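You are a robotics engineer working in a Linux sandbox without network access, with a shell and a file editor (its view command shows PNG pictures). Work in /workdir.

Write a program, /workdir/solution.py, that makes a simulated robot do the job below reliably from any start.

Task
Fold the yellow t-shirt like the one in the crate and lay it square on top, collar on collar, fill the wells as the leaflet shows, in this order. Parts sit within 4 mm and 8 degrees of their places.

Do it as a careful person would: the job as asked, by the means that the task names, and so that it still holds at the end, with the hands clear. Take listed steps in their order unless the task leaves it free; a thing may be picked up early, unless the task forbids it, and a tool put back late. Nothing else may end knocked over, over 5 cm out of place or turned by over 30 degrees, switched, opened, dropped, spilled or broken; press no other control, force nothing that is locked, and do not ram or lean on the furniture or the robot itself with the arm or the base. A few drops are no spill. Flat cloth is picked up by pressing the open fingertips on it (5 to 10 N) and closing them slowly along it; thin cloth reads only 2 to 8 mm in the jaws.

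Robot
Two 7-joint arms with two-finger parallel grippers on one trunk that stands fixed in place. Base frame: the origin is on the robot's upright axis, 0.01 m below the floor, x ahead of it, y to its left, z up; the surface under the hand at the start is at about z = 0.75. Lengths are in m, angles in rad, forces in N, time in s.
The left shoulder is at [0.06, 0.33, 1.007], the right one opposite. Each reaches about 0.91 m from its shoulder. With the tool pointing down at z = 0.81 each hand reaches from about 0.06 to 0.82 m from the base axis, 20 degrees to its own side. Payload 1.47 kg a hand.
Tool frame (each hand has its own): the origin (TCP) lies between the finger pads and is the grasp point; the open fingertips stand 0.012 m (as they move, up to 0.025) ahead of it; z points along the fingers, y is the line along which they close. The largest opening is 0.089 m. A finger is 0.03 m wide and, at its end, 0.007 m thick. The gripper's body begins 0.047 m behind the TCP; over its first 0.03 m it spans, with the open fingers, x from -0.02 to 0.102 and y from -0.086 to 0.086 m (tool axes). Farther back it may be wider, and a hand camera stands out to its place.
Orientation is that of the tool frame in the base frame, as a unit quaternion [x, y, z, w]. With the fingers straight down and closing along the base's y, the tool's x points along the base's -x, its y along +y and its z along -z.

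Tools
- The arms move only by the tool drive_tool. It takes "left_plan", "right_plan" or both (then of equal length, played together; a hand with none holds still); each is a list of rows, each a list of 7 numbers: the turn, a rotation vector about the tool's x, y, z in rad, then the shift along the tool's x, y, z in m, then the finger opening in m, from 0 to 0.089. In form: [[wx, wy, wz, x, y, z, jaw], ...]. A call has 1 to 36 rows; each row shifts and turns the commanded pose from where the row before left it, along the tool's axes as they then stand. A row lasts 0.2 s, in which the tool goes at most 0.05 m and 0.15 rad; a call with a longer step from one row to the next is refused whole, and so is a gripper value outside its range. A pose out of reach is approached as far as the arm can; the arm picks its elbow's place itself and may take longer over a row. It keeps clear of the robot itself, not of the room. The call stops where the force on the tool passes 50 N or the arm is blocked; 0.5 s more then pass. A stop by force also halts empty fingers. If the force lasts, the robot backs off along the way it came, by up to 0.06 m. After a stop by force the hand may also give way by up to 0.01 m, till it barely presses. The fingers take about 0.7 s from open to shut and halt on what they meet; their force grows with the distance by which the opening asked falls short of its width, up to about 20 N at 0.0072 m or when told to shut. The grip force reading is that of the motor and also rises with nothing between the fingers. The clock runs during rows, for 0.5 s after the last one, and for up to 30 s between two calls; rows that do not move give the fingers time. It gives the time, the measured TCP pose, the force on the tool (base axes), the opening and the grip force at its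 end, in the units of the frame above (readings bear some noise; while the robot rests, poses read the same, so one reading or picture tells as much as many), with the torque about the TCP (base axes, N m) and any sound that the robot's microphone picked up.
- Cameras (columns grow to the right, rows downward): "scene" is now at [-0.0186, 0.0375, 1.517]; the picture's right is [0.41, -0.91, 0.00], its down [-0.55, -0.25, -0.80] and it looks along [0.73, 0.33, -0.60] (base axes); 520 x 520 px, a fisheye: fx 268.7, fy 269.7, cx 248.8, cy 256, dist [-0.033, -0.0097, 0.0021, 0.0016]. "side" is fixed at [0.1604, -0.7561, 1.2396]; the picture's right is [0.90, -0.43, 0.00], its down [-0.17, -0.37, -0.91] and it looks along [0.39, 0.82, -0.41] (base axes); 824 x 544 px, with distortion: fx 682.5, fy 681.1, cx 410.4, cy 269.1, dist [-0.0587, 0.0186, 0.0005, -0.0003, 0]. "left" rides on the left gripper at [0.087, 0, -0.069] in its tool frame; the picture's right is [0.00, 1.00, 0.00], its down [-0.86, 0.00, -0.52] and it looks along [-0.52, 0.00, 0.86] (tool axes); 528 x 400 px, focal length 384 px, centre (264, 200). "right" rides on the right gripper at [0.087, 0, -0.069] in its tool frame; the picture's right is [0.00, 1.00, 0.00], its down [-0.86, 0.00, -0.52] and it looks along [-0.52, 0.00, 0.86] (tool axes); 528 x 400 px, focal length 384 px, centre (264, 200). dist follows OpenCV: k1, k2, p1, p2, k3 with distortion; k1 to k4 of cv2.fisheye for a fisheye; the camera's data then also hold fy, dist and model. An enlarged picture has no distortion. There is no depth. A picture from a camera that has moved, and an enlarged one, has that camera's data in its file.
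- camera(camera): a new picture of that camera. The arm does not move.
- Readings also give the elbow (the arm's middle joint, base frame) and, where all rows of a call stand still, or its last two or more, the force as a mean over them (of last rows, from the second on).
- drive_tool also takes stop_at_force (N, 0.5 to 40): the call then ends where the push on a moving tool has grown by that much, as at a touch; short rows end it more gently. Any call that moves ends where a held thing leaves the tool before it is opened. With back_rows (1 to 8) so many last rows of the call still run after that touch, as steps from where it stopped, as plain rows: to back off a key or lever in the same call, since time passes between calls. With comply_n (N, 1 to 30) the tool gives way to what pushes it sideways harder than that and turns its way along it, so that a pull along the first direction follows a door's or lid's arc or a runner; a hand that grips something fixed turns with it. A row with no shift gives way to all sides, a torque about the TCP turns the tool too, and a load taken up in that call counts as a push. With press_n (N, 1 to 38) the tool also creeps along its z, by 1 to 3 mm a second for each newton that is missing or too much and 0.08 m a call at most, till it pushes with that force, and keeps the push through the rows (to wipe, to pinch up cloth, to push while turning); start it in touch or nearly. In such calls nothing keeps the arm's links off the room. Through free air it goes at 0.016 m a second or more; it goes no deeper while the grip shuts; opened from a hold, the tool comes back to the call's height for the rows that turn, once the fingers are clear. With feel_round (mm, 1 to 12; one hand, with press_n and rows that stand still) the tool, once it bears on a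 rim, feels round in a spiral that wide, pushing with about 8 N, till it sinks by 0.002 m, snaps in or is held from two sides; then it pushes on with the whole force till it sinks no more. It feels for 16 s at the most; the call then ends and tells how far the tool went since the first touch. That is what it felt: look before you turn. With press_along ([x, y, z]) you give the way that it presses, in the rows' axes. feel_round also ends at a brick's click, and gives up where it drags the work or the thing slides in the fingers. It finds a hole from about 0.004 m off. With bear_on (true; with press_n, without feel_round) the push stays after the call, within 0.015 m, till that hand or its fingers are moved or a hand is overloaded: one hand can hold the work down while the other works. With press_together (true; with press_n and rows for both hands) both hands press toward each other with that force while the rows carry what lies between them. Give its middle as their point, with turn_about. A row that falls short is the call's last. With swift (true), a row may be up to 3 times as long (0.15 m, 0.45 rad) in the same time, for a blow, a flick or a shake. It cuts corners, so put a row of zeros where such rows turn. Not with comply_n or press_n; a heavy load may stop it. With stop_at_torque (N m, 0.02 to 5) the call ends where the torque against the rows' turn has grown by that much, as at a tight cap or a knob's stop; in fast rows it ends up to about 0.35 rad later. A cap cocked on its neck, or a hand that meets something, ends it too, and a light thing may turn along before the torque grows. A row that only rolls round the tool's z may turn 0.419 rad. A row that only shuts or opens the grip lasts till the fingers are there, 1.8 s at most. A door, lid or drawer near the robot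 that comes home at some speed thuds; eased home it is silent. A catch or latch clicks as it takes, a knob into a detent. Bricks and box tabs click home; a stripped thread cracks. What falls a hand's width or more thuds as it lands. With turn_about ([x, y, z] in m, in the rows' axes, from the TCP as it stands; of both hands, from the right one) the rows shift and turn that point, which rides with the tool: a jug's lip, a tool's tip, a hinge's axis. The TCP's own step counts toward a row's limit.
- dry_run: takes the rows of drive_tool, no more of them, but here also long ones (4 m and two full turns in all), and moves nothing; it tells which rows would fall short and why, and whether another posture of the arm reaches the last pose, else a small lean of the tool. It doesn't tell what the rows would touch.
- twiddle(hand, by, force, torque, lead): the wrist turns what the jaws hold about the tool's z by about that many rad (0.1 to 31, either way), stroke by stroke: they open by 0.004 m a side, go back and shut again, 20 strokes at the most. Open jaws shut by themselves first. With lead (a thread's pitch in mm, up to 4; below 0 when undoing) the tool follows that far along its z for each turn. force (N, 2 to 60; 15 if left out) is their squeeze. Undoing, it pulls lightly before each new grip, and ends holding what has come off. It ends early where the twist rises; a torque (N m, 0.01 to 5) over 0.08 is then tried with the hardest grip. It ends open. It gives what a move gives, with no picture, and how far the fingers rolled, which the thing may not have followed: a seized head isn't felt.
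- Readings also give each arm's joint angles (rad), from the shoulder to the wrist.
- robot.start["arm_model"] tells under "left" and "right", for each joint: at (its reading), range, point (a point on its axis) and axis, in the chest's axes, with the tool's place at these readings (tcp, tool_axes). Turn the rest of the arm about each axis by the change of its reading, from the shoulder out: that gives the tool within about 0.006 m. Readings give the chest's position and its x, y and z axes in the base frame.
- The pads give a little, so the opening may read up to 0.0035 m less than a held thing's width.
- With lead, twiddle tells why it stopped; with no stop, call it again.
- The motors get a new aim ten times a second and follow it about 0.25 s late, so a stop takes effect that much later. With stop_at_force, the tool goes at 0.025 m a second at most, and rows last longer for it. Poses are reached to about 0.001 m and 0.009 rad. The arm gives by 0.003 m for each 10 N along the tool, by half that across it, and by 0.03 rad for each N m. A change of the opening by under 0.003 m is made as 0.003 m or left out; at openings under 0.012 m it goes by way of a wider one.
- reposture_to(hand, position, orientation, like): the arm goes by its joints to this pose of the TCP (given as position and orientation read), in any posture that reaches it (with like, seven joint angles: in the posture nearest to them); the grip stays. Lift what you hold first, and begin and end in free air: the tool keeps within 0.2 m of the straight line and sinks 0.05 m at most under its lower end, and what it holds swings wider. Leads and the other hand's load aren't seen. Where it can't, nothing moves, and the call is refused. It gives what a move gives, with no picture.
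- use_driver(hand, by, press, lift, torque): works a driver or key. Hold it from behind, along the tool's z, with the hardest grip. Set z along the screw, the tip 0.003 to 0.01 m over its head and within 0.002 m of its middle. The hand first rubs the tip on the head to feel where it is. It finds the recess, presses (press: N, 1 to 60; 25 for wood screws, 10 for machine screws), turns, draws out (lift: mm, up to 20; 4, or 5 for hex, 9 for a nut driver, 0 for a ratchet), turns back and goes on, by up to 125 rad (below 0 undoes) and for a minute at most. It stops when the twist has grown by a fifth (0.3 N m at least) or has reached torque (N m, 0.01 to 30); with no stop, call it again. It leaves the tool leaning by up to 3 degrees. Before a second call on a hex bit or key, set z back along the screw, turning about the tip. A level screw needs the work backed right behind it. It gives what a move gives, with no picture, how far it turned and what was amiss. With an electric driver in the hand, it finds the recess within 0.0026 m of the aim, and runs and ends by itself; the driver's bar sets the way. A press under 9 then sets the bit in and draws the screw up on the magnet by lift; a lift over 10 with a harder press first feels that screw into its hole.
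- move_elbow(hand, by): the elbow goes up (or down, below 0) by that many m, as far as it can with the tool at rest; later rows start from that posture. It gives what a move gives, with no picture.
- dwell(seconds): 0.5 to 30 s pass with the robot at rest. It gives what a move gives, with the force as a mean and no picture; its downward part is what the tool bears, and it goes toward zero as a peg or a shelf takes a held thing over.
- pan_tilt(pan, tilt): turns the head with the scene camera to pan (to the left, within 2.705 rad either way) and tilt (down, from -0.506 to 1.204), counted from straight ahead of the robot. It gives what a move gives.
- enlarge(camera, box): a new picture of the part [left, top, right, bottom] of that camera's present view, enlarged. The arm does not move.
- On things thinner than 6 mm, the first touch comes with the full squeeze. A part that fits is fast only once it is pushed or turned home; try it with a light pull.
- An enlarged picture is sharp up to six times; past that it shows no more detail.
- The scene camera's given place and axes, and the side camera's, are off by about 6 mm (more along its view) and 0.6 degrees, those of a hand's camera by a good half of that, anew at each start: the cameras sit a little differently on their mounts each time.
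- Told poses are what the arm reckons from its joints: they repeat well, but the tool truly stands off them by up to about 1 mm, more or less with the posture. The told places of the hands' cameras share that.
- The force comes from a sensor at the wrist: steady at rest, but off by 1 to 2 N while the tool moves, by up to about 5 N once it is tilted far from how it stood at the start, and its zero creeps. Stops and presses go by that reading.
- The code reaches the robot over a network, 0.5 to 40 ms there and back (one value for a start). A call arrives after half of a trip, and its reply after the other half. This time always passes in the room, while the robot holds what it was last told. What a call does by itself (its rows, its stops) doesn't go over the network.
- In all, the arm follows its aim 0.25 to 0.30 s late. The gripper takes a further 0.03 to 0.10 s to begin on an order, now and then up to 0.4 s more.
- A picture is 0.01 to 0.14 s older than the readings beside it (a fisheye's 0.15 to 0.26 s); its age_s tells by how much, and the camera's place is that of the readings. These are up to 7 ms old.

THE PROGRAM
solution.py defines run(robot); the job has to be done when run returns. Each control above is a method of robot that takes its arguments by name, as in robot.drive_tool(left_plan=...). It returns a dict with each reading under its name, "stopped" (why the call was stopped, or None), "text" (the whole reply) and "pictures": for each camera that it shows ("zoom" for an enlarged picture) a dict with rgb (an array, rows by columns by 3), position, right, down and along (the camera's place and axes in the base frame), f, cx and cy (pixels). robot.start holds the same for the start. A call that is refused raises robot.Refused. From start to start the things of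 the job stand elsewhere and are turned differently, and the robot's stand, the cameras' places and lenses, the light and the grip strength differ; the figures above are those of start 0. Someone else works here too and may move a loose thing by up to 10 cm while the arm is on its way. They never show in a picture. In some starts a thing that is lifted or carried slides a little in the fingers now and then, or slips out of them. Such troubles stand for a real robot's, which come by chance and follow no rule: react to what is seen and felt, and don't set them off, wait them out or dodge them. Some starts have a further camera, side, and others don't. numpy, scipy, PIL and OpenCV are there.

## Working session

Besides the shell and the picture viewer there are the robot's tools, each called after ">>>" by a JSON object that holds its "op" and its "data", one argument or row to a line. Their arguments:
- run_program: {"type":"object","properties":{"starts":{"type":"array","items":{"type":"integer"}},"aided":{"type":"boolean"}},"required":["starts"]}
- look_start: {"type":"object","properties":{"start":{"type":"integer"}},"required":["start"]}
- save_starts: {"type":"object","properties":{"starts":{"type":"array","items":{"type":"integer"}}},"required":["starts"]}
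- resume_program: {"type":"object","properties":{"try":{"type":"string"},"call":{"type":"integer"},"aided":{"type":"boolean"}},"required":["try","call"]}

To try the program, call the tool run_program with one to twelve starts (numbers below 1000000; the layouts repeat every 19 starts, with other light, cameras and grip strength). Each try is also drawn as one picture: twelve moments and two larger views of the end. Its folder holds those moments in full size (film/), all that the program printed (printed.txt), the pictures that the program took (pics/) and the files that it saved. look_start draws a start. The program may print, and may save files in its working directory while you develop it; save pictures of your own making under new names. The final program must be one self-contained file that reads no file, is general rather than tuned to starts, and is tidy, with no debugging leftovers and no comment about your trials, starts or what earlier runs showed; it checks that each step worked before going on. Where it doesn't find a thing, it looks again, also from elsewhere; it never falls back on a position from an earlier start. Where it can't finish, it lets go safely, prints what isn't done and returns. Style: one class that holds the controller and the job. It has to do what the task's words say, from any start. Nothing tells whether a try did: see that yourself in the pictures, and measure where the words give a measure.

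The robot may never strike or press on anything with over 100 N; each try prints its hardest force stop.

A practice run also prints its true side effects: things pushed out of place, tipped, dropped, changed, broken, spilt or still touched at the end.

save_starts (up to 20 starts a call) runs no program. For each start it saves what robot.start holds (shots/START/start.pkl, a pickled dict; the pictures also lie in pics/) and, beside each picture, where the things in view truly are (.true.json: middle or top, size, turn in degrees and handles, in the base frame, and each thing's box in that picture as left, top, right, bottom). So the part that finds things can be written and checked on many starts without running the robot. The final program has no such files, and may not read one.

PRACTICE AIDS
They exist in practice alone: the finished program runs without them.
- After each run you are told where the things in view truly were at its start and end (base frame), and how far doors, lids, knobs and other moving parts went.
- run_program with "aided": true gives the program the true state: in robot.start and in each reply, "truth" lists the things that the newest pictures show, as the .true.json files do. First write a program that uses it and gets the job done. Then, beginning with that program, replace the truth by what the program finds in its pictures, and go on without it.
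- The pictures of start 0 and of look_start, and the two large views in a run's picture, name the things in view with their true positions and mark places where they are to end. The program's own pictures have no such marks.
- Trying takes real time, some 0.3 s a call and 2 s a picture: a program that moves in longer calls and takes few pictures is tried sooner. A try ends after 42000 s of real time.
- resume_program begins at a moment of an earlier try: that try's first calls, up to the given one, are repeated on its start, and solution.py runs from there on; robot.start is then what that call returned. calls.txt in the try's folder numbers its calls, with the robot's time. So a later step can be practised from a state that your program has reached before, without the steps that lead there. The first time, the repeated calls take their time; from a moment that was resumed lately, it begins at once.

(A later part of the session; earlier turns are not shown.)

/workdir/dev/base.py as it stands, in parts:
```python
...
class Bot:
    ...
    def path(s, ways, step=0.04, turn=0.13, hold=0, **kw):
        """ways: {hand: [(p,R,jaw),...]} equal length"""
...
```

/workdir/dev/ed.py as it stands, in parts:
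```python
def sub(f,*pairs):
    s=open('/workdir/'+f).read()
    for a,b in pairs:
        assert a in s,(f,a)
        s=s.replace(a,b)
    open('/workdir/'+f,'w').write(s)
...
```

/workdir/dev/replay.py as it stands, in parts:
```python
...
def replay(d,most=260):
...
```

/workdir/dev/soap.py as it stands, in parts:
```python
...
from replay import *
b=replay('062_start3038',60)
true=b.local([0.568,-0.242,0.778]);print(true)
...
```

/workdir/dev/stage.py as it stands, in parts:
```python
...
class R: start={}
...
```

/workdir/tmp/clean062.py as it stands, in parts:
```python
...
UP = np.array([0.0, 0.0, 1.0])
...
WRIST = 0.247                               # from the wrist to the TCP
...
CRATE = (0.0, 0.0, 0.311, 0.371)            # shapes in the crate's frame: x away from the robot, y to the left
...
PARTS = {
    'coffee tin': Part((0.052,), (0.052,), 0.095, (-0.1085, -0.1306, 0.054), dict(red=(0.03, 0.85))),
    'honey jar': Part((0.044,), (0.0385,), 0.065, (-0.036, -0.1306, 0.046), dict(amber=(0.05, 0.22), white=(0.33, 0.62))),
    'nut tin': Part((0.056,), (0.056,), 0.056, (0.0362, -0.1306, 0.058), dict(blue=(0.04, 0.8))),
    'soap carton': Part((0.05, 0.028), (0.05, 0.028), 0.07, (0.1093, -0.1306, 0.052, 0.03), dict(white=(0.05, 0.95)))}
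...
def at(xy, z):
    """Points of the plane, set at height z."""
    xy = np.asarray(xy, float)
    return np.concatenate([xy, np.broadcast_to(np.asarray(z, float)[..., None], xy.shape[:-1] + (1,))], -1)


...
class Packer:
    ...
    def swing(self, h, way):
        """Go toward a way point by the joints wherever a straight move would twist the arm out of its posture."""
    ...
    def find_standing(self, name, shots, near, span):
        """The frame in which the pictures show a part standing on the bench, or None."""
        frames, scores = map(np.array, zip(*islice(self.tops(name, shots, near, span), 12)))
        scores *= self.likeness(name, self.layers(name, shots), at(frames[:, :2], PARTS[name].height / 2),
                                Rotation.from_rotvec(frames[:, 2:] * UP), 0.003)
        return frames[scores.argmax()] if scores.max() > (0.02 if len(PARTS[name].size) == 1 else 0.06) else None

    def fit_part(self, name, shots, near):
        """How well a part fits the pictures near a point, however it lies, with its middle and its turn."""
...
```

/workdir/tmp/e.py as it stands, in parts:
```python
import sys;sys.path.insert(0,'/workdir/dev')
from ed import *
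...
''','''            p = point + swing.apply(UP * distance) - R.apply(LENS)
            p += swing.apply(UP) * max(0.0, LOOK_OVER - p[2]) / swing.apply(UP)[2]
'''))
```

```bash
cd /workdir && python - <<'E'
s=open('tmp/e.py').read()
s=s.replace("""            p += swing.apply(UP) * max(0.0, LOOK_OVER - p[2]) / swing.apply(UP)[2]
""","""            lowest = min(p[2], p[2] - R.apply(UP * WRIST)[2])
            p += swing.apply(UP) * max(0.0, 0.155 - lowest) / swing.apply(UP)[2]
""")
s+='''
sub('src/10_motion.py',("as near to this slant as the arm allows.","as near to this slant as the arm allows, and from above the parts."))
sub('src/60_job.py',("""        for attempt in range(tries):
""","""        vain_searches = 0
        for attempt in range(tries):
"""),("""                if attempt == tries - 1:
""","""                vain_searches = vain_searches + 1 if 'nowhere in sight' in str(trouble) else 0
                if attempt == tries - 1 or vain_searches == 3:
"""))
'''
open('tmp/e.py','w').write(s)
E
python tmp/e.py && sh mk.sh && python dev/strip.py && diff tmp/clean062.py solution.py; cat > tmp/k4.py <<'E'
import sys
sys.path.insert(0,'/workdir/dev')
from replay import *
for d in ('062_start3038','062_start3044','052_start3010'):
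    b=replay(d,40);i=b.i+2;sh=b.S[i:i+4]
    barred=[(b.crate,CRATE[2:]),(np.array([-1.0, 0.0, 0.0]), (2.0, 3.0))]
    for n in PARTS:
        f,s=b.find_standing(n,sh,[0.16,-0.15],(0.2,0.45),barred);print(d,n,f.round(3),s, b.fit_part(n,sh,at(f[:2],0.035))[:2] if n[0]=='s' else '')
E
python tmp/k4.py
```

```text
1708 lines, widest 149
3c3
< from itertools import cycle, islice, pairwise, product
---
> from itertools import chain, cycle, islice, pairwise, product
106a107,112
> def lightness(rgb):
>     """Levels on a scale on which edges count alike in the shade and in the sun, where the camera flattens them."""
>     rgb = rgb.astype(np.float32)
>     return np.log(rgb / (1 - 0.6 * (rgb / 255) ** 4) + 25)
> 
> 
414c420
<         """The pose that looks at a point from as near to this slant as the arm allows."""
---
>         """The pose that looks at a point from as near to this slant as the arm allows, and from above the parts."""
418a425,426
>             lowest = min(p[2], p[2] - R.apply(UP * WRIST)[2])
>             p += swing.apply(UP) * max(0.0, 0.155 - lowest) / swing.apply(UP)[2]
505a514,515
>         barred.append((np.array([-1.0, 0.0, 0.0]), (2.0, 3.0)))     # in front of the bench
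>         hints = {name: [] for name in PARTS}
511,512c521,523
<                     frame = self.find_standing(name, shots, [x + 0.06, np.mean(ys)], (0.2, np.ptp(ys) / 2 + 0.15))
<                     if frame is not None and all(beyond(*place, frame[:2]) > 0 for place in barred):
---
>                     frame, sure = self.find_standing(name, shots, [x + 0.06, np.mean(ys)], (0.2, np.ptp(ys) / 2 + 0.15), barred)
>                     hints[name].append(at(frame[:2], PARTS[name].height / 2))
>                     if sure:
516c527
<                 self.recover(name, *self.find_fallen(name, mishaps))
---
>                 self.recover(name, *self.find_fallen(name, mishaps, hints[name]))
518,519c529,530
<     def find_fallen(self, name, mishaps):
<         """Look for a part's colours, first where things went wrong, and then closely at what shows them.
---
>     def find_fallen(self, name, mishaps, hints):
>         """Look for a part's colours, first where things went wrong, then closely at what shows them, and last at the hints.
521,523c532,535
<         fits, enough = [(0.0,)], 0.08 if len(PARTS[name].size) == 1 else 0.15
<         for xy in [*mishaps, (0.2, -0.36), (0.2, -0.1), (0.2, 0.2), (0.2, 0.5)]:
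<             for place in islice(self.sightings(name, self.look_around(at(xy, RIM), 0.45)), 4):
---
>         fits, enough = [(0.0,)], 0.09 if len(PARTS[name].size) == 1 else 0.18
>         spots = [*mishaps, (0.2, -0.36), (0.2, -0.1), (0.2, 0.2), (0.2, 0.5)]
>         for places in chain((self.sightings(name, self.look_around(at(xy, RIM), 0.45)) for xy in spots), [hints]):
>             for place in islice(places, 4):
525,526c537,540
<                 fits.append(self.fit_part(name, views, self.fit_part(name, views, place)[1]))
<                 if fits[-1][0] > enough + 0.1:
---
>                 score, middle, turn = self.fit_part(name, views, self.fit_part(name, views, place)[1])
>                 if all(beyond(frame, size, middle[:2]) > 0 or middle[2] > top for frame, size, top in self.standing()):
>                     fits.append((score, middle, turn))
>                 if fits[-1][0] > enough + 0.11:
583c597
<             image = cv2.GaussianBlur(np.log(self.sample(shot, image, at(XY, z)) + 25), (0, 0), 0.7)
---
>             image = cv2.GaussianBlur(lightness(self.sample(shot, image, at(XY, z))), (0, 0), 0.7)
631c645
<         return [(shot, cv2.GaussianBlur(np.dstack([np.log(shot['rgb'] + np.float32(25)), self.unhidden(shot),
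---
>         return [(shot, cv2.GaussianBlur(np.dstack([lightness(shot['rgb']), self.unhidden(shot),
664,666c678,681
<     def find_standing(self, name, shots, near, span):
<         """The frame in which the pictures show a part standing on the bench, or None."""
<         frames, scores = map(np.array, zip(*islice(self.tops(name, shots, near, span), 12)))
---
>     def find_standing(self, name, shots, near, span, barred):
>         """The likeliest frame of a part standing on the bench outside the barred shapes, and whether that is sure."""
>         tops = (top for top in self.tops(name, shots, near, span) if all(beyond(*shape, top[0][:2]) > 0 for shape in barred))
>         frames, scores = map(np.array, zip(*islice(tops, 12)))
669c684
<         return frames[scores.argmax()] if scores.max() > (0.02 if len(PARTS[name].size) == 1 else 0.06) else None
---
>         return frames[scores.argmax()], scores.max() > (0.022 if len(PARTS[name].size) == 1 else 0.095)
1591a1607
>         vain_searches = 0
1602c1618,1619
<                 if attempt == tries - 1:
---
>                 vain_searches = vain_searches + 1 if 'nowhere in sight' in str(trouble) else 0
>                 if attempt == tries - 1 or vain_searches == 3:
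062_start3038 coffee tin [ 0.078 -0.255  0.   ] True 
062_start3038 honey jar [0.176 0.103 0.   ] True 
062_start3038 nut tin [ 0.056 -0.091  0.   ] True 
062_start3038 soap carton [ 0.141 -0.427  2.743] True (np.float64(0.2497837172097041), array([ 0.14194224, -0.42790681,  0.03588283]))
062_start3044 coffee tin [ 0.158 -0.48   0.   ] True 
062_start3044 honey jar [0.143 0.037 0.   ] True 
062_start3044 nut tin [ 0.063 -0.275  0.   ] True 
062_start3044 soap carton [ 0.057 -0.003  0.129] True (np.float64(0.5674577649189146), array([ 0.05680158, -0.00384356,  0.03471289]))
052_start3010 coffee tin [ 0.081 -0.028  0.   ] True 
052_start3010 honey jar [ 0.055 -0.307  0.   ] True 
052_start3010 nut tin [ 0.072 -0.446  0.   ] True 
052_start3010 soap carton [ 0.081 -0.104  0.829] True (np.float64(0.40775433702256936), array([ 0.08111879, -0.10372376,  0.03626176]))
```

```bash
cd /workdir && cp solution.py tmp/clean063.py && python -c "import solution"
```

```text
(no output)
```

>>> {"op": "run_program", "data": {
  "starts": [3038,3048,3049,3050,3051,3052,3053,3054,3055,3056,3057,3058]
}}

```text
start 3038: the program ran to its end; ended at 943 s after 613 calls; force stops 0; side effects: none; picture: runs/063_start3038/film.png
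truly, at the start (base frame, m): yellow t-shirt middle [0.63, 0.654, 0.77], its own corners (two of the hem, then the upper outer ends) [[0.571, 0.647, 0.749], [0.609, 0.685, 0.745], [0.63, 0.619, 0.744], [0.669, 0.795, 0.75]], the middle of its top edge [0.679, 0.68, 0.745], 20% lying open; coffee tin middle [0.498, -0.072, 0.791], turned 155.0 degrees; honey jar middle [0.585, 0.289, 0.776], turned 122.0 degrees; nut tin middle [0.47, 0.091, 0.771], turned 50.0 degrees; soap carton middle [0.568, -0.242, 0.778], turned 159.0 degrees; folded yellow t-shirt middle [0.698, 0.055, 0.762], turned -88.0 degrees; gift crate middle [0.703, 0.005, 0.761], turned -88.0 degrees
truly, at the end (base frame, m): yellow t-shirt middle [0.685, 0.04, 0.785], its own corners (two of the hem, then the upper outer ends) [[0.812, 0.077, 0.783], [0.791, 0.03, 0.788], [0.733, 0.097, 0.781], [0.677, -0.012, 0.794]], the middle of its top edge [0.787, 0.022, 0.793], 25% lying open; coffee tin middle [0.594, -0.131, 0.799], turned 139.0 degrees; honey jar middle [0.665, -0.13, 0.784], turned 92.0 degrees; nut tin middle [0.739, -0.128, 0.779], turned -11.0 degrees; soap carton middle [0.811, -0.126, 0.786], turned -178.0 degrees
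The crate is packed.

start 3048: the program ran to its end; ended at 1094 s after 733 calls; force stops 0; side effects: none; picture: runs/063_start3048/film.png
truly, at the start (base frame, m): yellow t-shirt middle [0.677, 0.432, 0.757], its own corners (two of the hem, then the upper outer ends) [[0.619, 0.421, 0.736], [0.654, 0.462, 0.732], [0.68, 0.398, 0.732], [0.706, 0.576, 0.738]], the middle of its top edge [0.724, 0.462, 0.732], 20% lying open; coffee tin middle [0.507, -0.034, 0.778], turned 165.0 degrees; honey jar middle [0.474, -0.312, 0.763], turned 176.0 degrees; nut tin middle [0.489, -0.451, 0.759], turned 61.0 degrees; soap carton middle [0.504, -0.11, 0.766], turned -134.0 degrees; folded yellow t-shirt middle [0.704, -0.153, 0.749], turned -92.0 degrees; gift crate middle [0.706, -0.203, 0.749], turned -91.0 degrees
truly, at the end (base frame, m): yellow t-shirt middle [0.689, -0.152, 0.771], its own corners (two of the hem, then the upper outer ends) [[0.792, -0.137, 0.768], [0.78, -0.186, 0.768], [0.704, -0.124, 0.769], [0.704, -0.18, 0.776]], the middle of its top edge [0.8, -0.143, 0.769], 28% lying open; coffee tin middle [0.594, -0.33, 0.786], turned 135.0 degrees; honey jar middle [0.665, -0.332, 0.771], turned 127.0 degrees; nut tin middle [0.739, -0.333, 0.767], turned 98.0 degrees; soap carton middle [0.812, -0.335, 0.774], turned 179.0 degrees
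Trying again: the nut tin is not in the fingers
Trying again: the nut tin does not go into its well
Trying again: the soap carton does not go into its well
The crate is packed.

start 3049: the program ran to its end; ended at 1084 s after 696 calls; force stops 0; side effects: none; picture: runs/063_start3049/film.png
truly, at the start (base frame, m): yellow t-shirt middle [0.637, 0.626, 0.767], its own corners (two of the hem, then the upper outer ends) [[0.583, 0.601, 0.746], [0.608, 0.649, 0.743], [0.648, 0.593, 0.742], [0.632, 0.772, 0.748]], the middle of its top edge [0.676, 0.665, 0.743], 21% lying open; coffee tin middle [0.424, -0.133, 0.788], turned 98.0 degrees; honey jar middle [0.449, 0.153, 0.773], turned 46.0 degrees; nut tin middle [0.531, -0.368, 0.769], turned -81.0 degrees; soap carton middle [0.481, 0.053, 0.776], turned 53.0 degrees; gift crate middle [0.679, -0.071, 0.759], turned -93.0 degrees; folded yellow t-shirt middle [0.679, -0.022, 0.759], turned -93.0 degrees
truly, at the end (base frame, m): yellow t-shirt middle [0.67, -0.028, 0.783], its own corners (two of the hem, then the upper outer ends) [[0.786, -0.002, 0.782], [0.749, -0.023, 0.789], [0.711, -0.01, 0.776], [0.674, -0.095, 0.79]], the middle of its top edge [0.777, -0.05, 0.788], 26% lying open; coffee tin middle [0.561, -0.196, 0.796], turned 88.0 degrees; honey jar middle [0.634, -0.2, 0.781], turned 0.0 degrees; nut tin middle [0.706, -0.204, 0.777], turned -51.0 degrees; soap carton middle [0.779, -0.21, 0.784], turned -4.0 degrees
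Trying again: the nut tin does not go into its well
The crate is packed.

start 3050: the program ran to its end; ended at 1480 s after 944 calls; force stops 0; side effects: none; picture: runs/063_start3050/film.png
truly, at the start (base frame, m): yellow t-shirt middle [0.598, 0.34, 0.767], its own corners (two of the hem, then the upper outer ends) [[0.54, 0.328, 0.746], [0.575, 0.369, 0.742], [0.601, 0.306, 0.741], [0.625, 0.484, 0.747]], the middle of its top edge [0.645, 0.37, 0.742], 20% lying open; coffee tin middle [0.541, 0.022, 0.788], turned 136.0 degrees; honey jar middle [0.464, -0.098, 0.773], turned 161.0 degrees; nut tin middle [0.53, -0.49, 0.768], turned -131.0 degrees; soap carton middle [0.524, -0.183, 0.775], turned 22.0 degrees; folded yellow t-shirt middle [0.722, -0.176, 0.759], turned -88.0 degrees; gift crate middle [0.727, -0.225, 0.758], turned -87.0 degrees
truly, at the end (base frame, m): yellow t-shirt middle [0.711, -0.181, 0.782], its own corners (two of the hem, then the upper outer ends) [[0.831, -0.138, 0.776], [0.81, -0.197, 0.784], [0.775, -0.124, 0.784], [0.702, -0.225, 0.781]], the middle of its top edge [0.822, -0.15, 0.785], 25% lying open; coffee tin middle [0.627, -0.36, 0.796], turned 109.0 degrees; honey jar middle [0.698, -0.357, 0.781], turned 132.0 degrees; nut tin middle [0.77, -0.353, 0.776], turned -117.0 degrees; soap carton middle [0.843, -0.35, 0.783], turned 3.0 degrees
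Trying again: the coffee tin is not in the fingers
Trying again: the sides have not folded straight
The crate is packed.

start 3051: the program ran to its end; ended at 912 s after 606 calls; force stops 0; side effects: none; picture: runs/063_start3051/film.png
truly, at the start (base frame, m): yellow t-shirt middle [0.705, 0.412, 0.765], its own corners (two of the hem, then the upper outer ends) [[0.645, 0.411, 0.745], [0.687, 0.445, 0.741], [0.702, 0.378, 0.74], [0.758, 0.549, 0.746]], the middle of its top edge [0.757, 0.433, 0.741], 20% lying open; coffee tin middle [0.44, -0.295, 0.787], turned 148.0 degrees; honey jar middle [0.51, 0.01, 0.772], turned 116.0 degrees; nut tin middle [0.447, -0.385, 0.767], turned 163.0 degrees; soap carton middle [0.498, -0.098, 0.774], turned 44.0 degrees; folded yellow t-shirt middle [0.703, -0.184, 0.757], turned -94.0 degrees; gift crate middle [0.703, -0.234, 0.757], turned -94.0 degrees
truly, at the end (base frame, m): yellow t-shirt middle [0.695, -0.19, 0.779], its own corners (two of the hem, then the upper outer ends) [[0.809, -0.187, 0.777], [0.782, -0.247, 0.776], [0.719, -0.205, 0.773], [0.708, -0.233, 0.777]], the middle of its top edge [0.801, -0.167, 0.783], 28% lying open; coffee tin middle [0.586, -0.357, 0.795], turned 134.0 degrees; honey jar middle [0.659, -0.36, 0.78], turned 42.0 degrees; nut tin middle [0.732, -0.365, 0.775], turned 163.0 degrees; soap carton middle [0.804, -0.369, 0.782], turned -3.0 degrees
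The crate is packed.

start 3052: the program ran to its end; ended at 809 s after 538 calls; force stops 0; side effects: none; picture: runs/063_start3052/film.png
truly, at the start (base frame, m): yellow t-shirt middle [0.618, 0.437, 0.763], its own corners (two of the hem, then the upper outer ends) [[0.559, 0.428, 0.742], [0.597, 0.467, 0.738], [0.619, 0.402, 0.738], [0.654, 0.578, 0.743]], the middle of its top edge [0.667, 0.463, 0.738], 20% lying open; coffee tin middle [0.539, -0.23, 0.784], turned -155.0 degrees; honey jar middle [0.549, -0.112, 0.769], turned 104.0 degrees; nut tin middle [0.532, -0.397, 0.764], turned -76.0 degrees; soap carton middle [0.554, -0.036, 0.771], turned 80.0 degrees; folded yellow t-shirt middle [0.744, -0.108, 0.755], turned -90.0 degrees; gift crate middle [0.748, -0.157, 0.754], turned -90.0 degrees
truly, at the end (base frame, m): yellow t-shirt middle [0.725, -0.11, 0.78], its own corners (two of the hem, then the upper outer ends) [[0.814, -0.112, 0.78], [0.801, -0.127, 0.774], [0.776, -0.077, 0.775], [0.729, -0.149, 0.792]], the middle of its top edge [0.836, -0.115, 0.772], 25% lying open; coffee tin middle [0.641, -0.288, 0.792], turned -169.0 degrees; honey jar middle [0.714, -0.288, 0.777], turned 89.0 degrees; nut tin middle [0.785, -0.288, 0.772], turned -60.0 degrees; soap carton middle [0.858, -0.287, 0.779], turned 1.0 degrees
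The crate is packed.

start 3053: the program ran to its end; ended at 857 s after 572 calls; force stops 0; side effects: none; picture: runs/063_start3053/film.png
truly, at the start (base frame, m): yellow t-shirt middle [0.67, 0.317, 0.76], its own corners (two of the hem, then the upper outer ends) [[0.611, 0.313, 0.74], [0.65, 0.349, 0.736], [0.669, 0.282, 0.735], [0.715, 0.456, 0.741]], the middle of its top edge [0.72, 0.341, 0.736], 21% lying open; coffee tin middle [0.466, -0.247, 0.782], turned -179.0 degrees; honey jar middle [0.444, -0.131, 0.767], turned -75.0 degrees; nut tin middle [0.41, -0.386, 0.762], turned -109.0 degrees; soap carton middle [0.461, -0.025, 0.769], turned 100.0 degrees; folded yellow t-shirt middle [0.664, -0.228, 0.752], turned -96.0 degrees; gift crate middle [0.663, -0.278, 0.752], turned -95.0 degrees
truly, at the end (base frame, m): yellow t-shirt middle [0.652, -0.224, 0.775], its own corners (two of the hem, then the upper outer ends) [[0.761, -0.229, 0.769], [0.745, -0.279, 0.771], [0.677, -0.191, 0.77], [0.642, -0.241, 0.778]], the middle of its top edge [0.763, -0.227, 0.774], 28% lying open; coffee tin middle [0.542, -0.397, 0.79], turned 162.0 degrees; honey jar middle [0.616, -0.404, 0.775], turned -106.0 degrees; nut tin middle [0.688, -0.411, 0.77], turned -64.0 degrees; soap carton middle [0.76, -0.417, 0.777], turned -5.0 degrees
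Trying again: stopped in row 8 (right hand): the held thing left the tool; the commanded pose is now the measured one
The crate is packed.

start 3054: the program ran to its end; ended at 846 s after 561 calls; force stops 0; side effects: none; picture: runs/063_start3054/film.png
truly, at the start (base frame, m): yellow t-shirt middle [0.624, 0.378, 0.774], its own corners (two of the hem, then the upper outer ends) [[0.581, 0.337, 0.753], [0.589, 0.39, 0.749], [0.645, 0.35, 0.748], [0.572, 0.514, 0.755]], the middle of its top edge [0.648, 0.427, 0.749], 20% lying open; coffee tin middle [0.472, -0.267, 0.795], turned 8.0 degrees; honey jar middle [0.559, 0.149, 0.78], turned 93.0 degrees; nut tin middle [0.564, -0.443, 0.775], turned 86.0 degrees; soap carton middle [0.476, -0.149, 0.782], turned 85.0 degrees
truly, at the end (base frame, m): yellow t-shirt middle [0.702, -0.151, 0.788], its own corners (two of the hem, then the upper outer ends) [[0.821, -0.12, 0.787], [0.804, -0.224, 0.786], [0.764, -0.131, 0.781], [0.728, -0.175, 0.792]], the middle of its top edge [0.811, -0.143, 0.784], 28% lying open; coffee tin middle [0.598, -0.324, 0.803], turned -5.0 degrees; honey jar middle [0.67, -0.326, 0.788], turned 9.0 degrees; nut tin middle [0.742, -0.329, 0.783], turned 101.0 degrees; soap carton middle [0.814, -0.331, 0.79], turned -2.0 degrees
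Trying again: the honey jar is not in the fingers
The crate is packed.

start 3055: the program ran to its end; ended at 849 s after 573 calls; force stops 0; side effects: none; picture: runs/063_start3055/film.png
truly, at the start (base frame, m): yellow t-shirt middle [0.639, 0.482, 0.76], its own corners (two of the hem, then the upper outer ends) [[0.589, 0.449, 0.74], [0.607, 0.5, 0.736], [0.655, 0.451, 0.735], [0.612, 0.625, 0.741]], the middle of its top edge [0.672, 0.527, 0.736], 20% lying open; coffee tin middle [0.524, -0.252, 0.782], turned -132.0 degrees; honey jar middle [0.527, -0.062, 0.767], turned 51.0 degrees; nut tin middle [0.542, -0.396, 0.762], turned 108.0 degrees; soap carton middle [0.551, -0.134, 0.769], turned -106.0 degrees
truly, at the end (base frame, m): yellow t-shirt middle [0.704, -0.115, 0.777], its own corners (two of the hem, then the upper outer ends) [[0.831, -0.052, 0.775], [0.825, -0.142, 0.784], [0.71, -0.047, 0.776], [0.706, -0.13, 0.778]], the middle of its top edge [0.805, -0.111, 0.783], 26% lying open; coffee tin middle [0.632, -0.31, 0.79], turned -131.0 degrees; honey jar middle [0.704, -0.301, 0.775], turned 22.0 degrees; nut tin middle [0.776, -0.292, 0.77], turned 125.0 degrees; soap carton middle [0.847, -0.283, 0.777], turned -173.0 degrees
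The crate is packed.

start 3056: the program ran to its end; ended at 840 s after 533 calls; force stops 0; side effects: none; picture: runs/063_start3056/film.png
truly, at the start (base frame, m): yellow t-shirt middle [0.749, 0.433, 0.759], its own corners (two of the hem, then the upper outer ends) [[0.69, 0.421, 0.739], [0.726, 0.462, 0.735], [0.752, 0.398, 0.734], [0.777, 0.576, 0.74]], the middle of its top edge [0.796, 0.462, 0.735], 20% lying open; coffee tin middle [0.473, -0.254, 0.781], turned 105.0 degrees; honey jar middle [0.522, -0.085, 0.766], turned -67.0 degrees; nut tin middle [0.495, -0.425, 0.761], turned 93.0 degrees; soap carton middle [0.525, -0.177, 0.768], turned -113.0 degrees; gift crate middle [0.718, -0.262, 0.751], turned -96.0 degrees; folded yellow t-shirt middle [0.721, -0.213, 0.751], turned -96.0 degrees
truly, at the end (base frame, m): yellow t-shirt middle [0.715, -0.194, 0.773], its own corners (two of the hem, then the upper outer ends) [[0.824, -0.183, 0.771], [0.78, -0.226, 0.77], [0.739, -0.17, 0.767], [0.735, -0.242, 0.775]], the middle of its top edge [0.833, -0.195, 0.774], 28% lying open; coffee tin middle [0.6, -0.371, 0.789], turned 90.0 degrees; honey jar middle [0.673, -0.378, 0.774], turned -172.0 degrees; nut tin middle [0.745, -0.384, 0.769], turned 108.0 degrees; soap carton middle [0.816, -0.391, 0.776], turned 175.0 degrees
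The crate is packed.

start 3057: the program ran to its end; ended at 960 s after 605 calls; force stops 0; side effects: none; picture: runs/063_start3057/film.png
truly, at the start (base frame, m): yellow t-shirt middle [0.63, 0.654, 0.761], its own corners (two of the hem, then the upper outer ends) [[0.571, 0.647, 0.74], [0.609, 0.685, 0.736], [0.63, 0.619, 0.736], [0.669, 0.795, 0.742]], the middle of its top edge [0.679, 0.68, 0.736], 20% lying open; coffee tin middle [0.498, -0.072, 0.782], turned 155.0 degrees; honey jar middle [0.585, 0.289, 0.767], turned 122.0 degrees; nut tin middle [0.47, 0.091, 0.763], turned 50.0 degrees; soap carton middle [0.568, -0.242, 0.77], turned 159.0 degrees; folded yellow t-shirt middle [0.698, 0.055, 0.753], turned -88.0 degrees; gift crate middle [0.703, 0.005, 0.753], turned -88.0 degrees
truly, at the end (base frame, m): yellow t-shirt middle [0.69, 0.052, 0.777], its own corners (two of the hem, then the upper outer ends) [[0.76, 0.046, 0.774], [0.785, 0.036, 0.782], [0.711, 0.1, 0.772], [0.712, 0.019, 0.785]], the middle of its top edge [0.807, 0.036, 0.771], 26% lying open; coffee tin middle [0.596, -0.13, 0.79], turned 139.0 degrees; honey jar middle [0.668, -0.129, 0.775], turned 92.0 degrees; nut tin middle [0.74, -0.127, 0.771], turned -10.0 degrees; soap carton middle [0.814, -0.126, 0.778], turned -179.0 degrees
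The crate is packed.

start 3058: the program ran to its end; ended at 965 s after 631 calls; force stops 0; side effects: none; picture: runs/063_start3058/film.png
truly, at the start (base frame, m): yellow t-shirt middle [0.765, 0.374, 0.773], its own corners (two of the hem, then the upper outer ends) [[0.713, 0.346, 0.752], [0.734, 0.395, 0.748], [0.778, 0.342, 0.748], [0.75, 0.519, 0.754]], the middle of its top edge [0.801, 0.416, 0.748], 20% lying open; coffee tin middle [0.542, -0.307, 0.794], turned -84.0 degrees; honey jar middle [0.545, -0.045, 0.779], turned -33.0 degrees; nut tin middle [0.521, -0.49, 0.775], turned -94.0 degrees; soap carton middle [0.53, -0.183, 0.782], turned 57.0 degrees
truly, at the end (base frame, m): yellow t-shirt middle [0.744, -0.215, 0.787], its own corners (two of the hem, then the upper outer ends) [[0.838, -0.217, 0.789], [0.832, -0.239, 0.785], [0.807, -0.175, 0.784], [0.761, -0.258, 0.79]], the middle of its top edge [0.859, -0.221, 0.784], 27% lying open; coffee tin middle [0.628, -0.386, 0.802], turned -86.0 degrees; honey jar middle [0.7, -0.393, 0.787], turned -64.0 degrees; nut tin middle [0.771, -0.401, 0.783], turned -81.0 degrees; soap carton middle [0.843, -0.408, 0.79], turned -6.0 degrees
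Trying again: the coffee tin is not in the fingers
The crate is packed.
```

```bash
cd /workdir; python dev/meas.py '063_*' 6; cat dev/meas.py
```

```text
          L     W    bL    bW   far  near  left right  fill    oF    oN    oL    oR    sW s-.15 s-.05  s.03   s.1   s.2    pL    pW
 3038   238   221   226   198   119  -119    95  -126   888     9     3     6    17   182   176   182   170   168   150   228   188
 3048   244   235   234   220   107  -137   113  -122   901     8     2     7     8   196   188   200   200   168   148   224   207
 3049   244   213   232   204   122  -122   101  -112   916     8     4     3     6   180   172   178   164   164   146   230   186
 3050   244   212   231   199   123  -121   101  -111   906    12     1     3    10   172   152   173   172   163   137   237   188
 3051   254   243   230   229   128  -126   116  -127   872    14    10    11     3   187   180   188   190   168   136   228   204
 3052   244   217   234   199   115  -129   104  -113   896     4     6    12     6   185   176   190   172   164   132   233   194
 3053   252   230   237   221   124  -128   111  -119   926     9     6     5     4   188   186   194   190   164   136   235   200
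 3054   245   237   232   225   123  -122   113  -124   899    10     3     6     6   192   186   194   198   172   134   223   203
 3055   250   219   230   206   130  -120   110  -109   896    18     2     6     7   184   170   186   194   172   128   224   191
 3056   245   234   232   223   127  -118   119  -115   900    11     2     2     9   184   178   190   184   162   132   224   206
 3057   250   226   234   211   128  -122   113  -113   880    14     2     4    11   188   184   192   172   164   142   229   194
 3058   249   226   236   216   129  -120   119  -107   918    12     1     5     5   188   178   194   192   178   150   244   202
 mean   247   226   232   213   123  -124   110  -116   900    11     4     6     8   185   177   188   183   167   139   230   197
   sd     4    10     3    11     6     5     7     7    15     3     3     3     4     6     9     7    12     5     7     6     7
"""meas.py RUNGLOB cols : silhouettes of the laid shirt and measures"""
import sys,glob,cv2,numpy as np,pickle,os
sys.path.insert(0,'/workdir/dev')
from stage import *
C=0.001
def silhouette(b,sh,frame,z,hx=0.17,hy=0.16,core=(0.085,0.07),outer=(0.145,0.135)):
    P=grid((-hx,-hy),(hx,hy),C);XY=outward(frame,P);tot=cnt=0
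    for s in sh:
        w=b.sample(s,cv2.distanceTransform(np.pad(b.unhidden(s)[1:-1,1:-1],1).astype(np.uint8),cv2.DIST_L2,3),at(XY,z)).astype(float)**10
        tot=tot+w[...,None]*b.sample(s,s['rgb'],at(XY,z));cnt=cnt+w
    im=(tot/np.maximum(cnt,1e-9)[...,None]).astype(np.uint8)
    L=np.log(cv2.GaussianBlur(im,(0,0),1)+4.0);y=L@[-1.5,2.5,-1]
    f=np.dstack([np.clip(128+300*(y-0.25),0,255),np.clip(128+600*(L[...,1]-L[...,0]+0.1),0,255),np.clip(im[...,1]*0.3,0,255)]).astype(np.uint8)
    inner=(abs(P)<core).all(-1);ref=np.median(y[inner])
    m=np.where(y>ref-0.2,cv2.GC_PR_FGD,cv2.GC_PR_BGD).astype(np.uint8);m[inner&(abs(y-ref)<0.15)]=cv2.GC_FGD;m[(abs(P)>outer).any(-1)]=cv2.GC_BGD
    cv2.grabCut(f,m,None,np.zeros((1,65)),np.zeros((1,65)),3,cv2.GC_INIT_WITH_MASK)
    k=((m==cv2.GC_FGD)|(m==cv2.GC_PR_FGD)|inner).astype(np.uint8)
    k=binary_fill_holes(blobs(cv2.morphologyEx(cv2.morphologyEx(k,cv2.MORPH_CLOSE,disc(3)),cv2.MORPH_OPEN,disc(2)))[0])
    return im,k,P
def measures(k,P):
    p=P[k];lo,hi=p.min(0),p.max(0)
    (_,_),(a,c),ang=cv2.minAreaRect((p/C).astype(np.float32))
    rows,colsn=k.sum(1),k.sum(0)
    bx=P[rows>0.5*rows.max(),0,0];by=P[0,colsn>0.5*colsn.max(),1]
    out=np.array([hi[0]-bx.max(),bx.min()-lo[0],hi[1]-by.max(),by.min()-lo[1]])
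    return dict(L=hi[0]-lo[0],W=hi[1]-lo[1],bL=np.ptp(bx),bW=np.ptp(by),far=hi[0],near=lo[0],left=hi[1],right=lo[1],fill=k.sum()/(a*c),oF=out[0],oN=out[1],oL=out[2],oR=out[3])
if __name__=='__main__':
  cols=int(sys.argv[2]);ims=[];T=[]
  for pat in sys.argv[1].split(','):
    for d in sorted(glob.glob('/workdir/runs/'+pat)):
        st=stages(d)
        if not st: continue
        b,obs,pk,sh=st
        im,k,P=silhouette(b,sh,b.pile(),0.036);M=measures(k,P)
        cl=b.bench[b.cloth_in(obs[-1])];fr,sz=b.box(cl);M['sW']=sz[1];q=inward(fr,cl)
        for nm,x in(('s-.15',-0.15),('s-.05',-0.05),('s.03',0.03),('s.1',0.1),('s.2',0.2)): M[nm]=np.ptp(np.append(q[abs(q[:,0]-x)<0.004,1],0))
        M['pL'],M['pW']=b.box(b.bench[b.cloth_in(pk[-1])])[1]
        if not T: print('     ',' '.join('%5s'%n for n in M))
        print(d.split('start')[-1].rjust(5),' '.join('%5.0f'%(1000*v) for v in M.values()));T.append(list(M.values()))
        im=im.copy();im[k&~(cv2.erode(k.astype(np.uint8),disc(1))>0)]=255,0,255
        im=np.ascontiguousarray(im[::-1,::-1,::-1]);cv2.putText(im,d.split('start')[-1],(3,16),0,0.6,(255,0,255),2);ims.append(im)
  print(' mean',' '.join('%5.0f'%(1000*v) for v in np.mean(T,0)));print('   sd',' '.join('%5.0f'%(1000*v) for v in np.std(T,0)))
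  ims+=[0*ims[0]]*(-len(ims)%cols)
  cv2.imwrite('/workdir/tmp/a.png',np.vstack([np.hstack(ims[i:i+cols]) for i in range(0,len(ims),cols)]))
```

View /workdir/tmp/a.png

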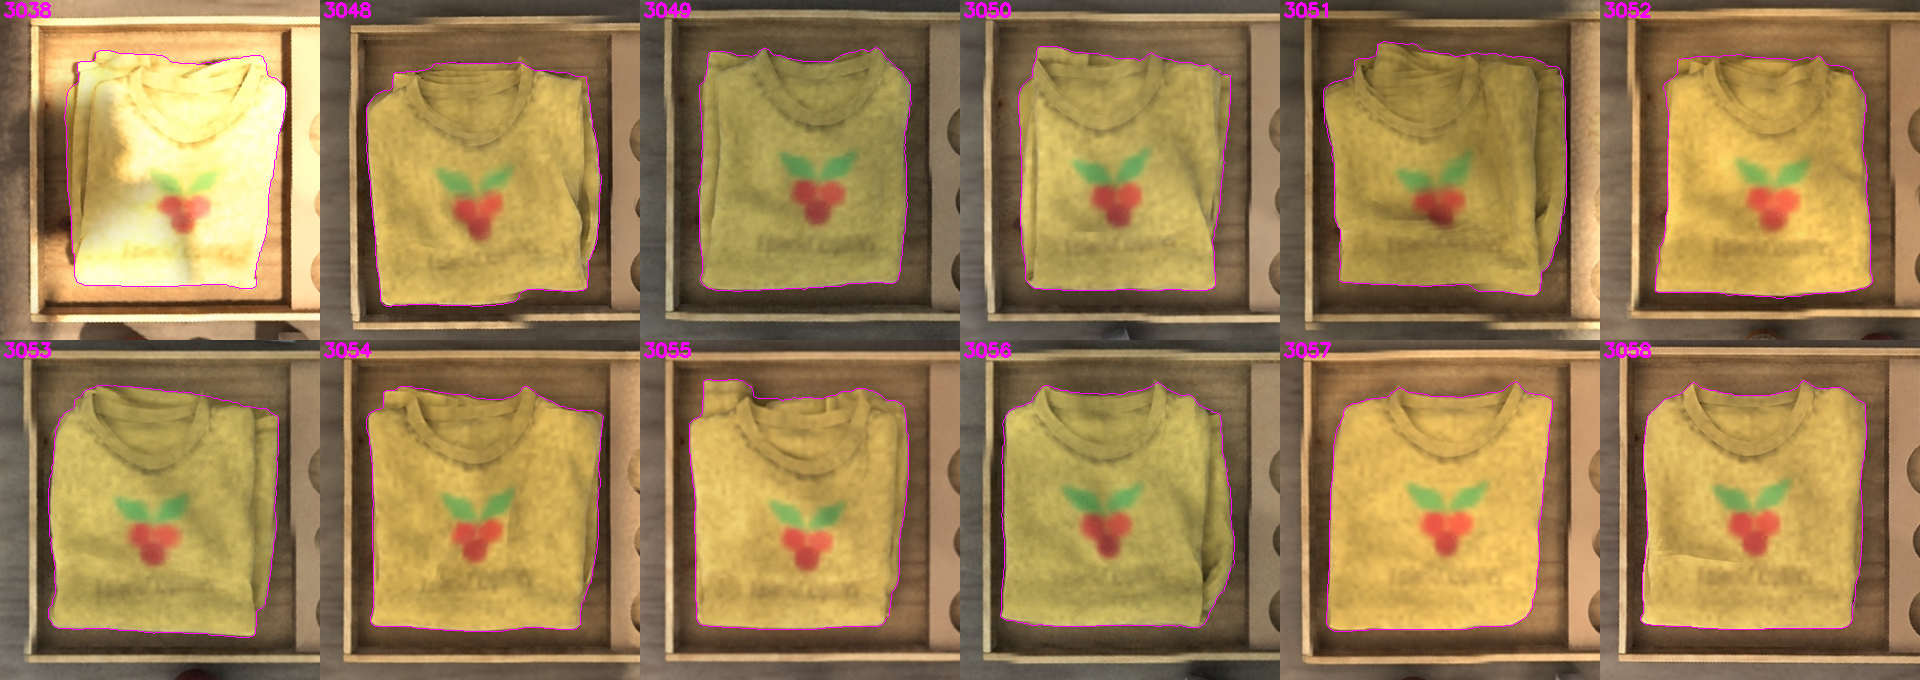

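```bash
cd /workdir && cat dev/stage.py; python dev/stage.py '063_start3049,063_start3050,063_start3051,063_start3055,063_start3057,063_start3038' 2
```

```text
"""stage.py RUNGLOB cols [n] : (n views before the strip) strip | packet | pile, rectified, from the program's own pictures"""
import sys,glob,json,cv2,numpy as np
sys.path.insert(0,'/workdir/dev')
from sol import *
def shot(f):
    j=json.load(open(f[:-3]+'json'))
    return dict(hand='left',name=f.split('/')[-1][:-4],rgb=cv2.imread(f)[...,::-1].copy(),f=j['f'],position=np.array(j['position']),centre=np.array([j['cx'],j['cy']])-0.5,axes=np.array([j['right'],j['down'],j['along']]).T)
class R: start={}
def view(b,sh,frame,hx,hy,z,cell,box=True):
    XY=outward(frame,grid((-hx,-hy),(hx,hy),cell));tot=cnt=0
    for s in sh:
        w=b.sample(s,cv2.distanceTransform(np.pad(b.unhidden(s)[1:-1,1:-1],1).astype(np.uint8),cv2.DIST_L2,3),at(XY,z)).astype(float)**10
        tot=tot+w[...,None]*b.sample(s,s['rgb'],at(XY,z));cnt=cnt+w
    im=np.ascontiguousarray((tot/np.maximum(cnt,1e-9)[...,None]).astype(np.uint8)[::-1,::-1,::-1])
    cv2.rectangle(im,*[((np.array([hy,hx])+s*np.array([PILE[3]/2,PILE[2]/2 if box else 1]))/cell).astype(int).tolist() for s in(-1,1)],(0,160,0),1)
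    return im
def stages(d):
    F=sorted([f for f in glob.glob(d+'/pics/*t.png')],key=lambda f:int(f.split('/')[-1].split('_')[0]));S=[shot(f) for f in F]
    b=Packer(R);best=None
    for i in range(len(S)-1):
        a,c=[s['position']+0.45*s['axes'][:,2] for s in S[i:i+2]]
        if norm(a-c)<0.012 and 0.2<S[i]['axes'][:,0]@S[i+1]['axes'][:,0]<0.55 and abs(S[i]['axes'][2,2]-S[i+1]['axes'][2,2])<0.15: best=i,(a+c)/2
    if not best: return None
    i,p=best;b.origin=p-[0,0,0.043];sh=S[i:i+2]
    c=b.find_crate(sh,np.array([0,-0.05,0.]),0.08,1.0,0.003)[0];c=b.find_crate(sh,c,0.012,0.024,0.001)[0]
    b.rebase(at(outward(c,[-0.33,0.1855]),c[2]));b.crate=np.array([0.33,-0.1855,0])
    def pairs(dist):
        out=[]
        for k in range(14,i-1):
            a,c=[b.local(s['position']+dist*s['axes'][:,2]) for s in S[k:k+2]]
            if abs(a[2])<0.02 and abs(c[2])<0.02 and abs(a[1]-c[1]-0.4*dist)<0.008 and all('left' in s['name'] for s in S[k:k+2]): out.append(S[k:k+2])
        return out
    return b,pairs(0.6),pairs(0.45),sh
if __name__=='__main__':
  cols=int(sys.argv[2]);n=int(sys.argv[3]) if len(sys.argv)>3 else 0;cell=(0.9+0.42*n)*cols/1900;ims=[]
  for pat in sys.argv[1].split(','):
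    for d in sorted(glob.glob('/workdir/runs/'+pat)):
        st=stages(d)
        if not st: continue
        b,obs,pk,sh=st;row=[]
        fr=b.box(b.bench[b.cloth_in(obs[-1])])[0]
        row=[view(b,o,fr,0.25,0.21,0.005,cell,0) for o in obs[len(obs)-1-n:-1]]+[view(b,obs[-1],fr,0.25,0.15,0.008,cell,0)]
        fr=b.box(b.bench[b.cloth_in(pk[-1])])[0]
        two=[view(b,pk[-1],fr,0.25,0.15,0.012,cell),view(b,sh,b.pile(),0.25,0.15,0.04,cell)]
        im=np.hstack(row+two);cv2.putText(im,d.split('start')[-1],(3,16),0,0.6,(255,0,255),2);ims.append(im)
  ims+=[0*ims[0]]*(-len(ims)%cols)
  cv2.imwrite('/workdir/tmp/a.png',np.vstack([np.hstack(ims[i:i+cols]) for i in range(0,len(ims),cols)]))
```

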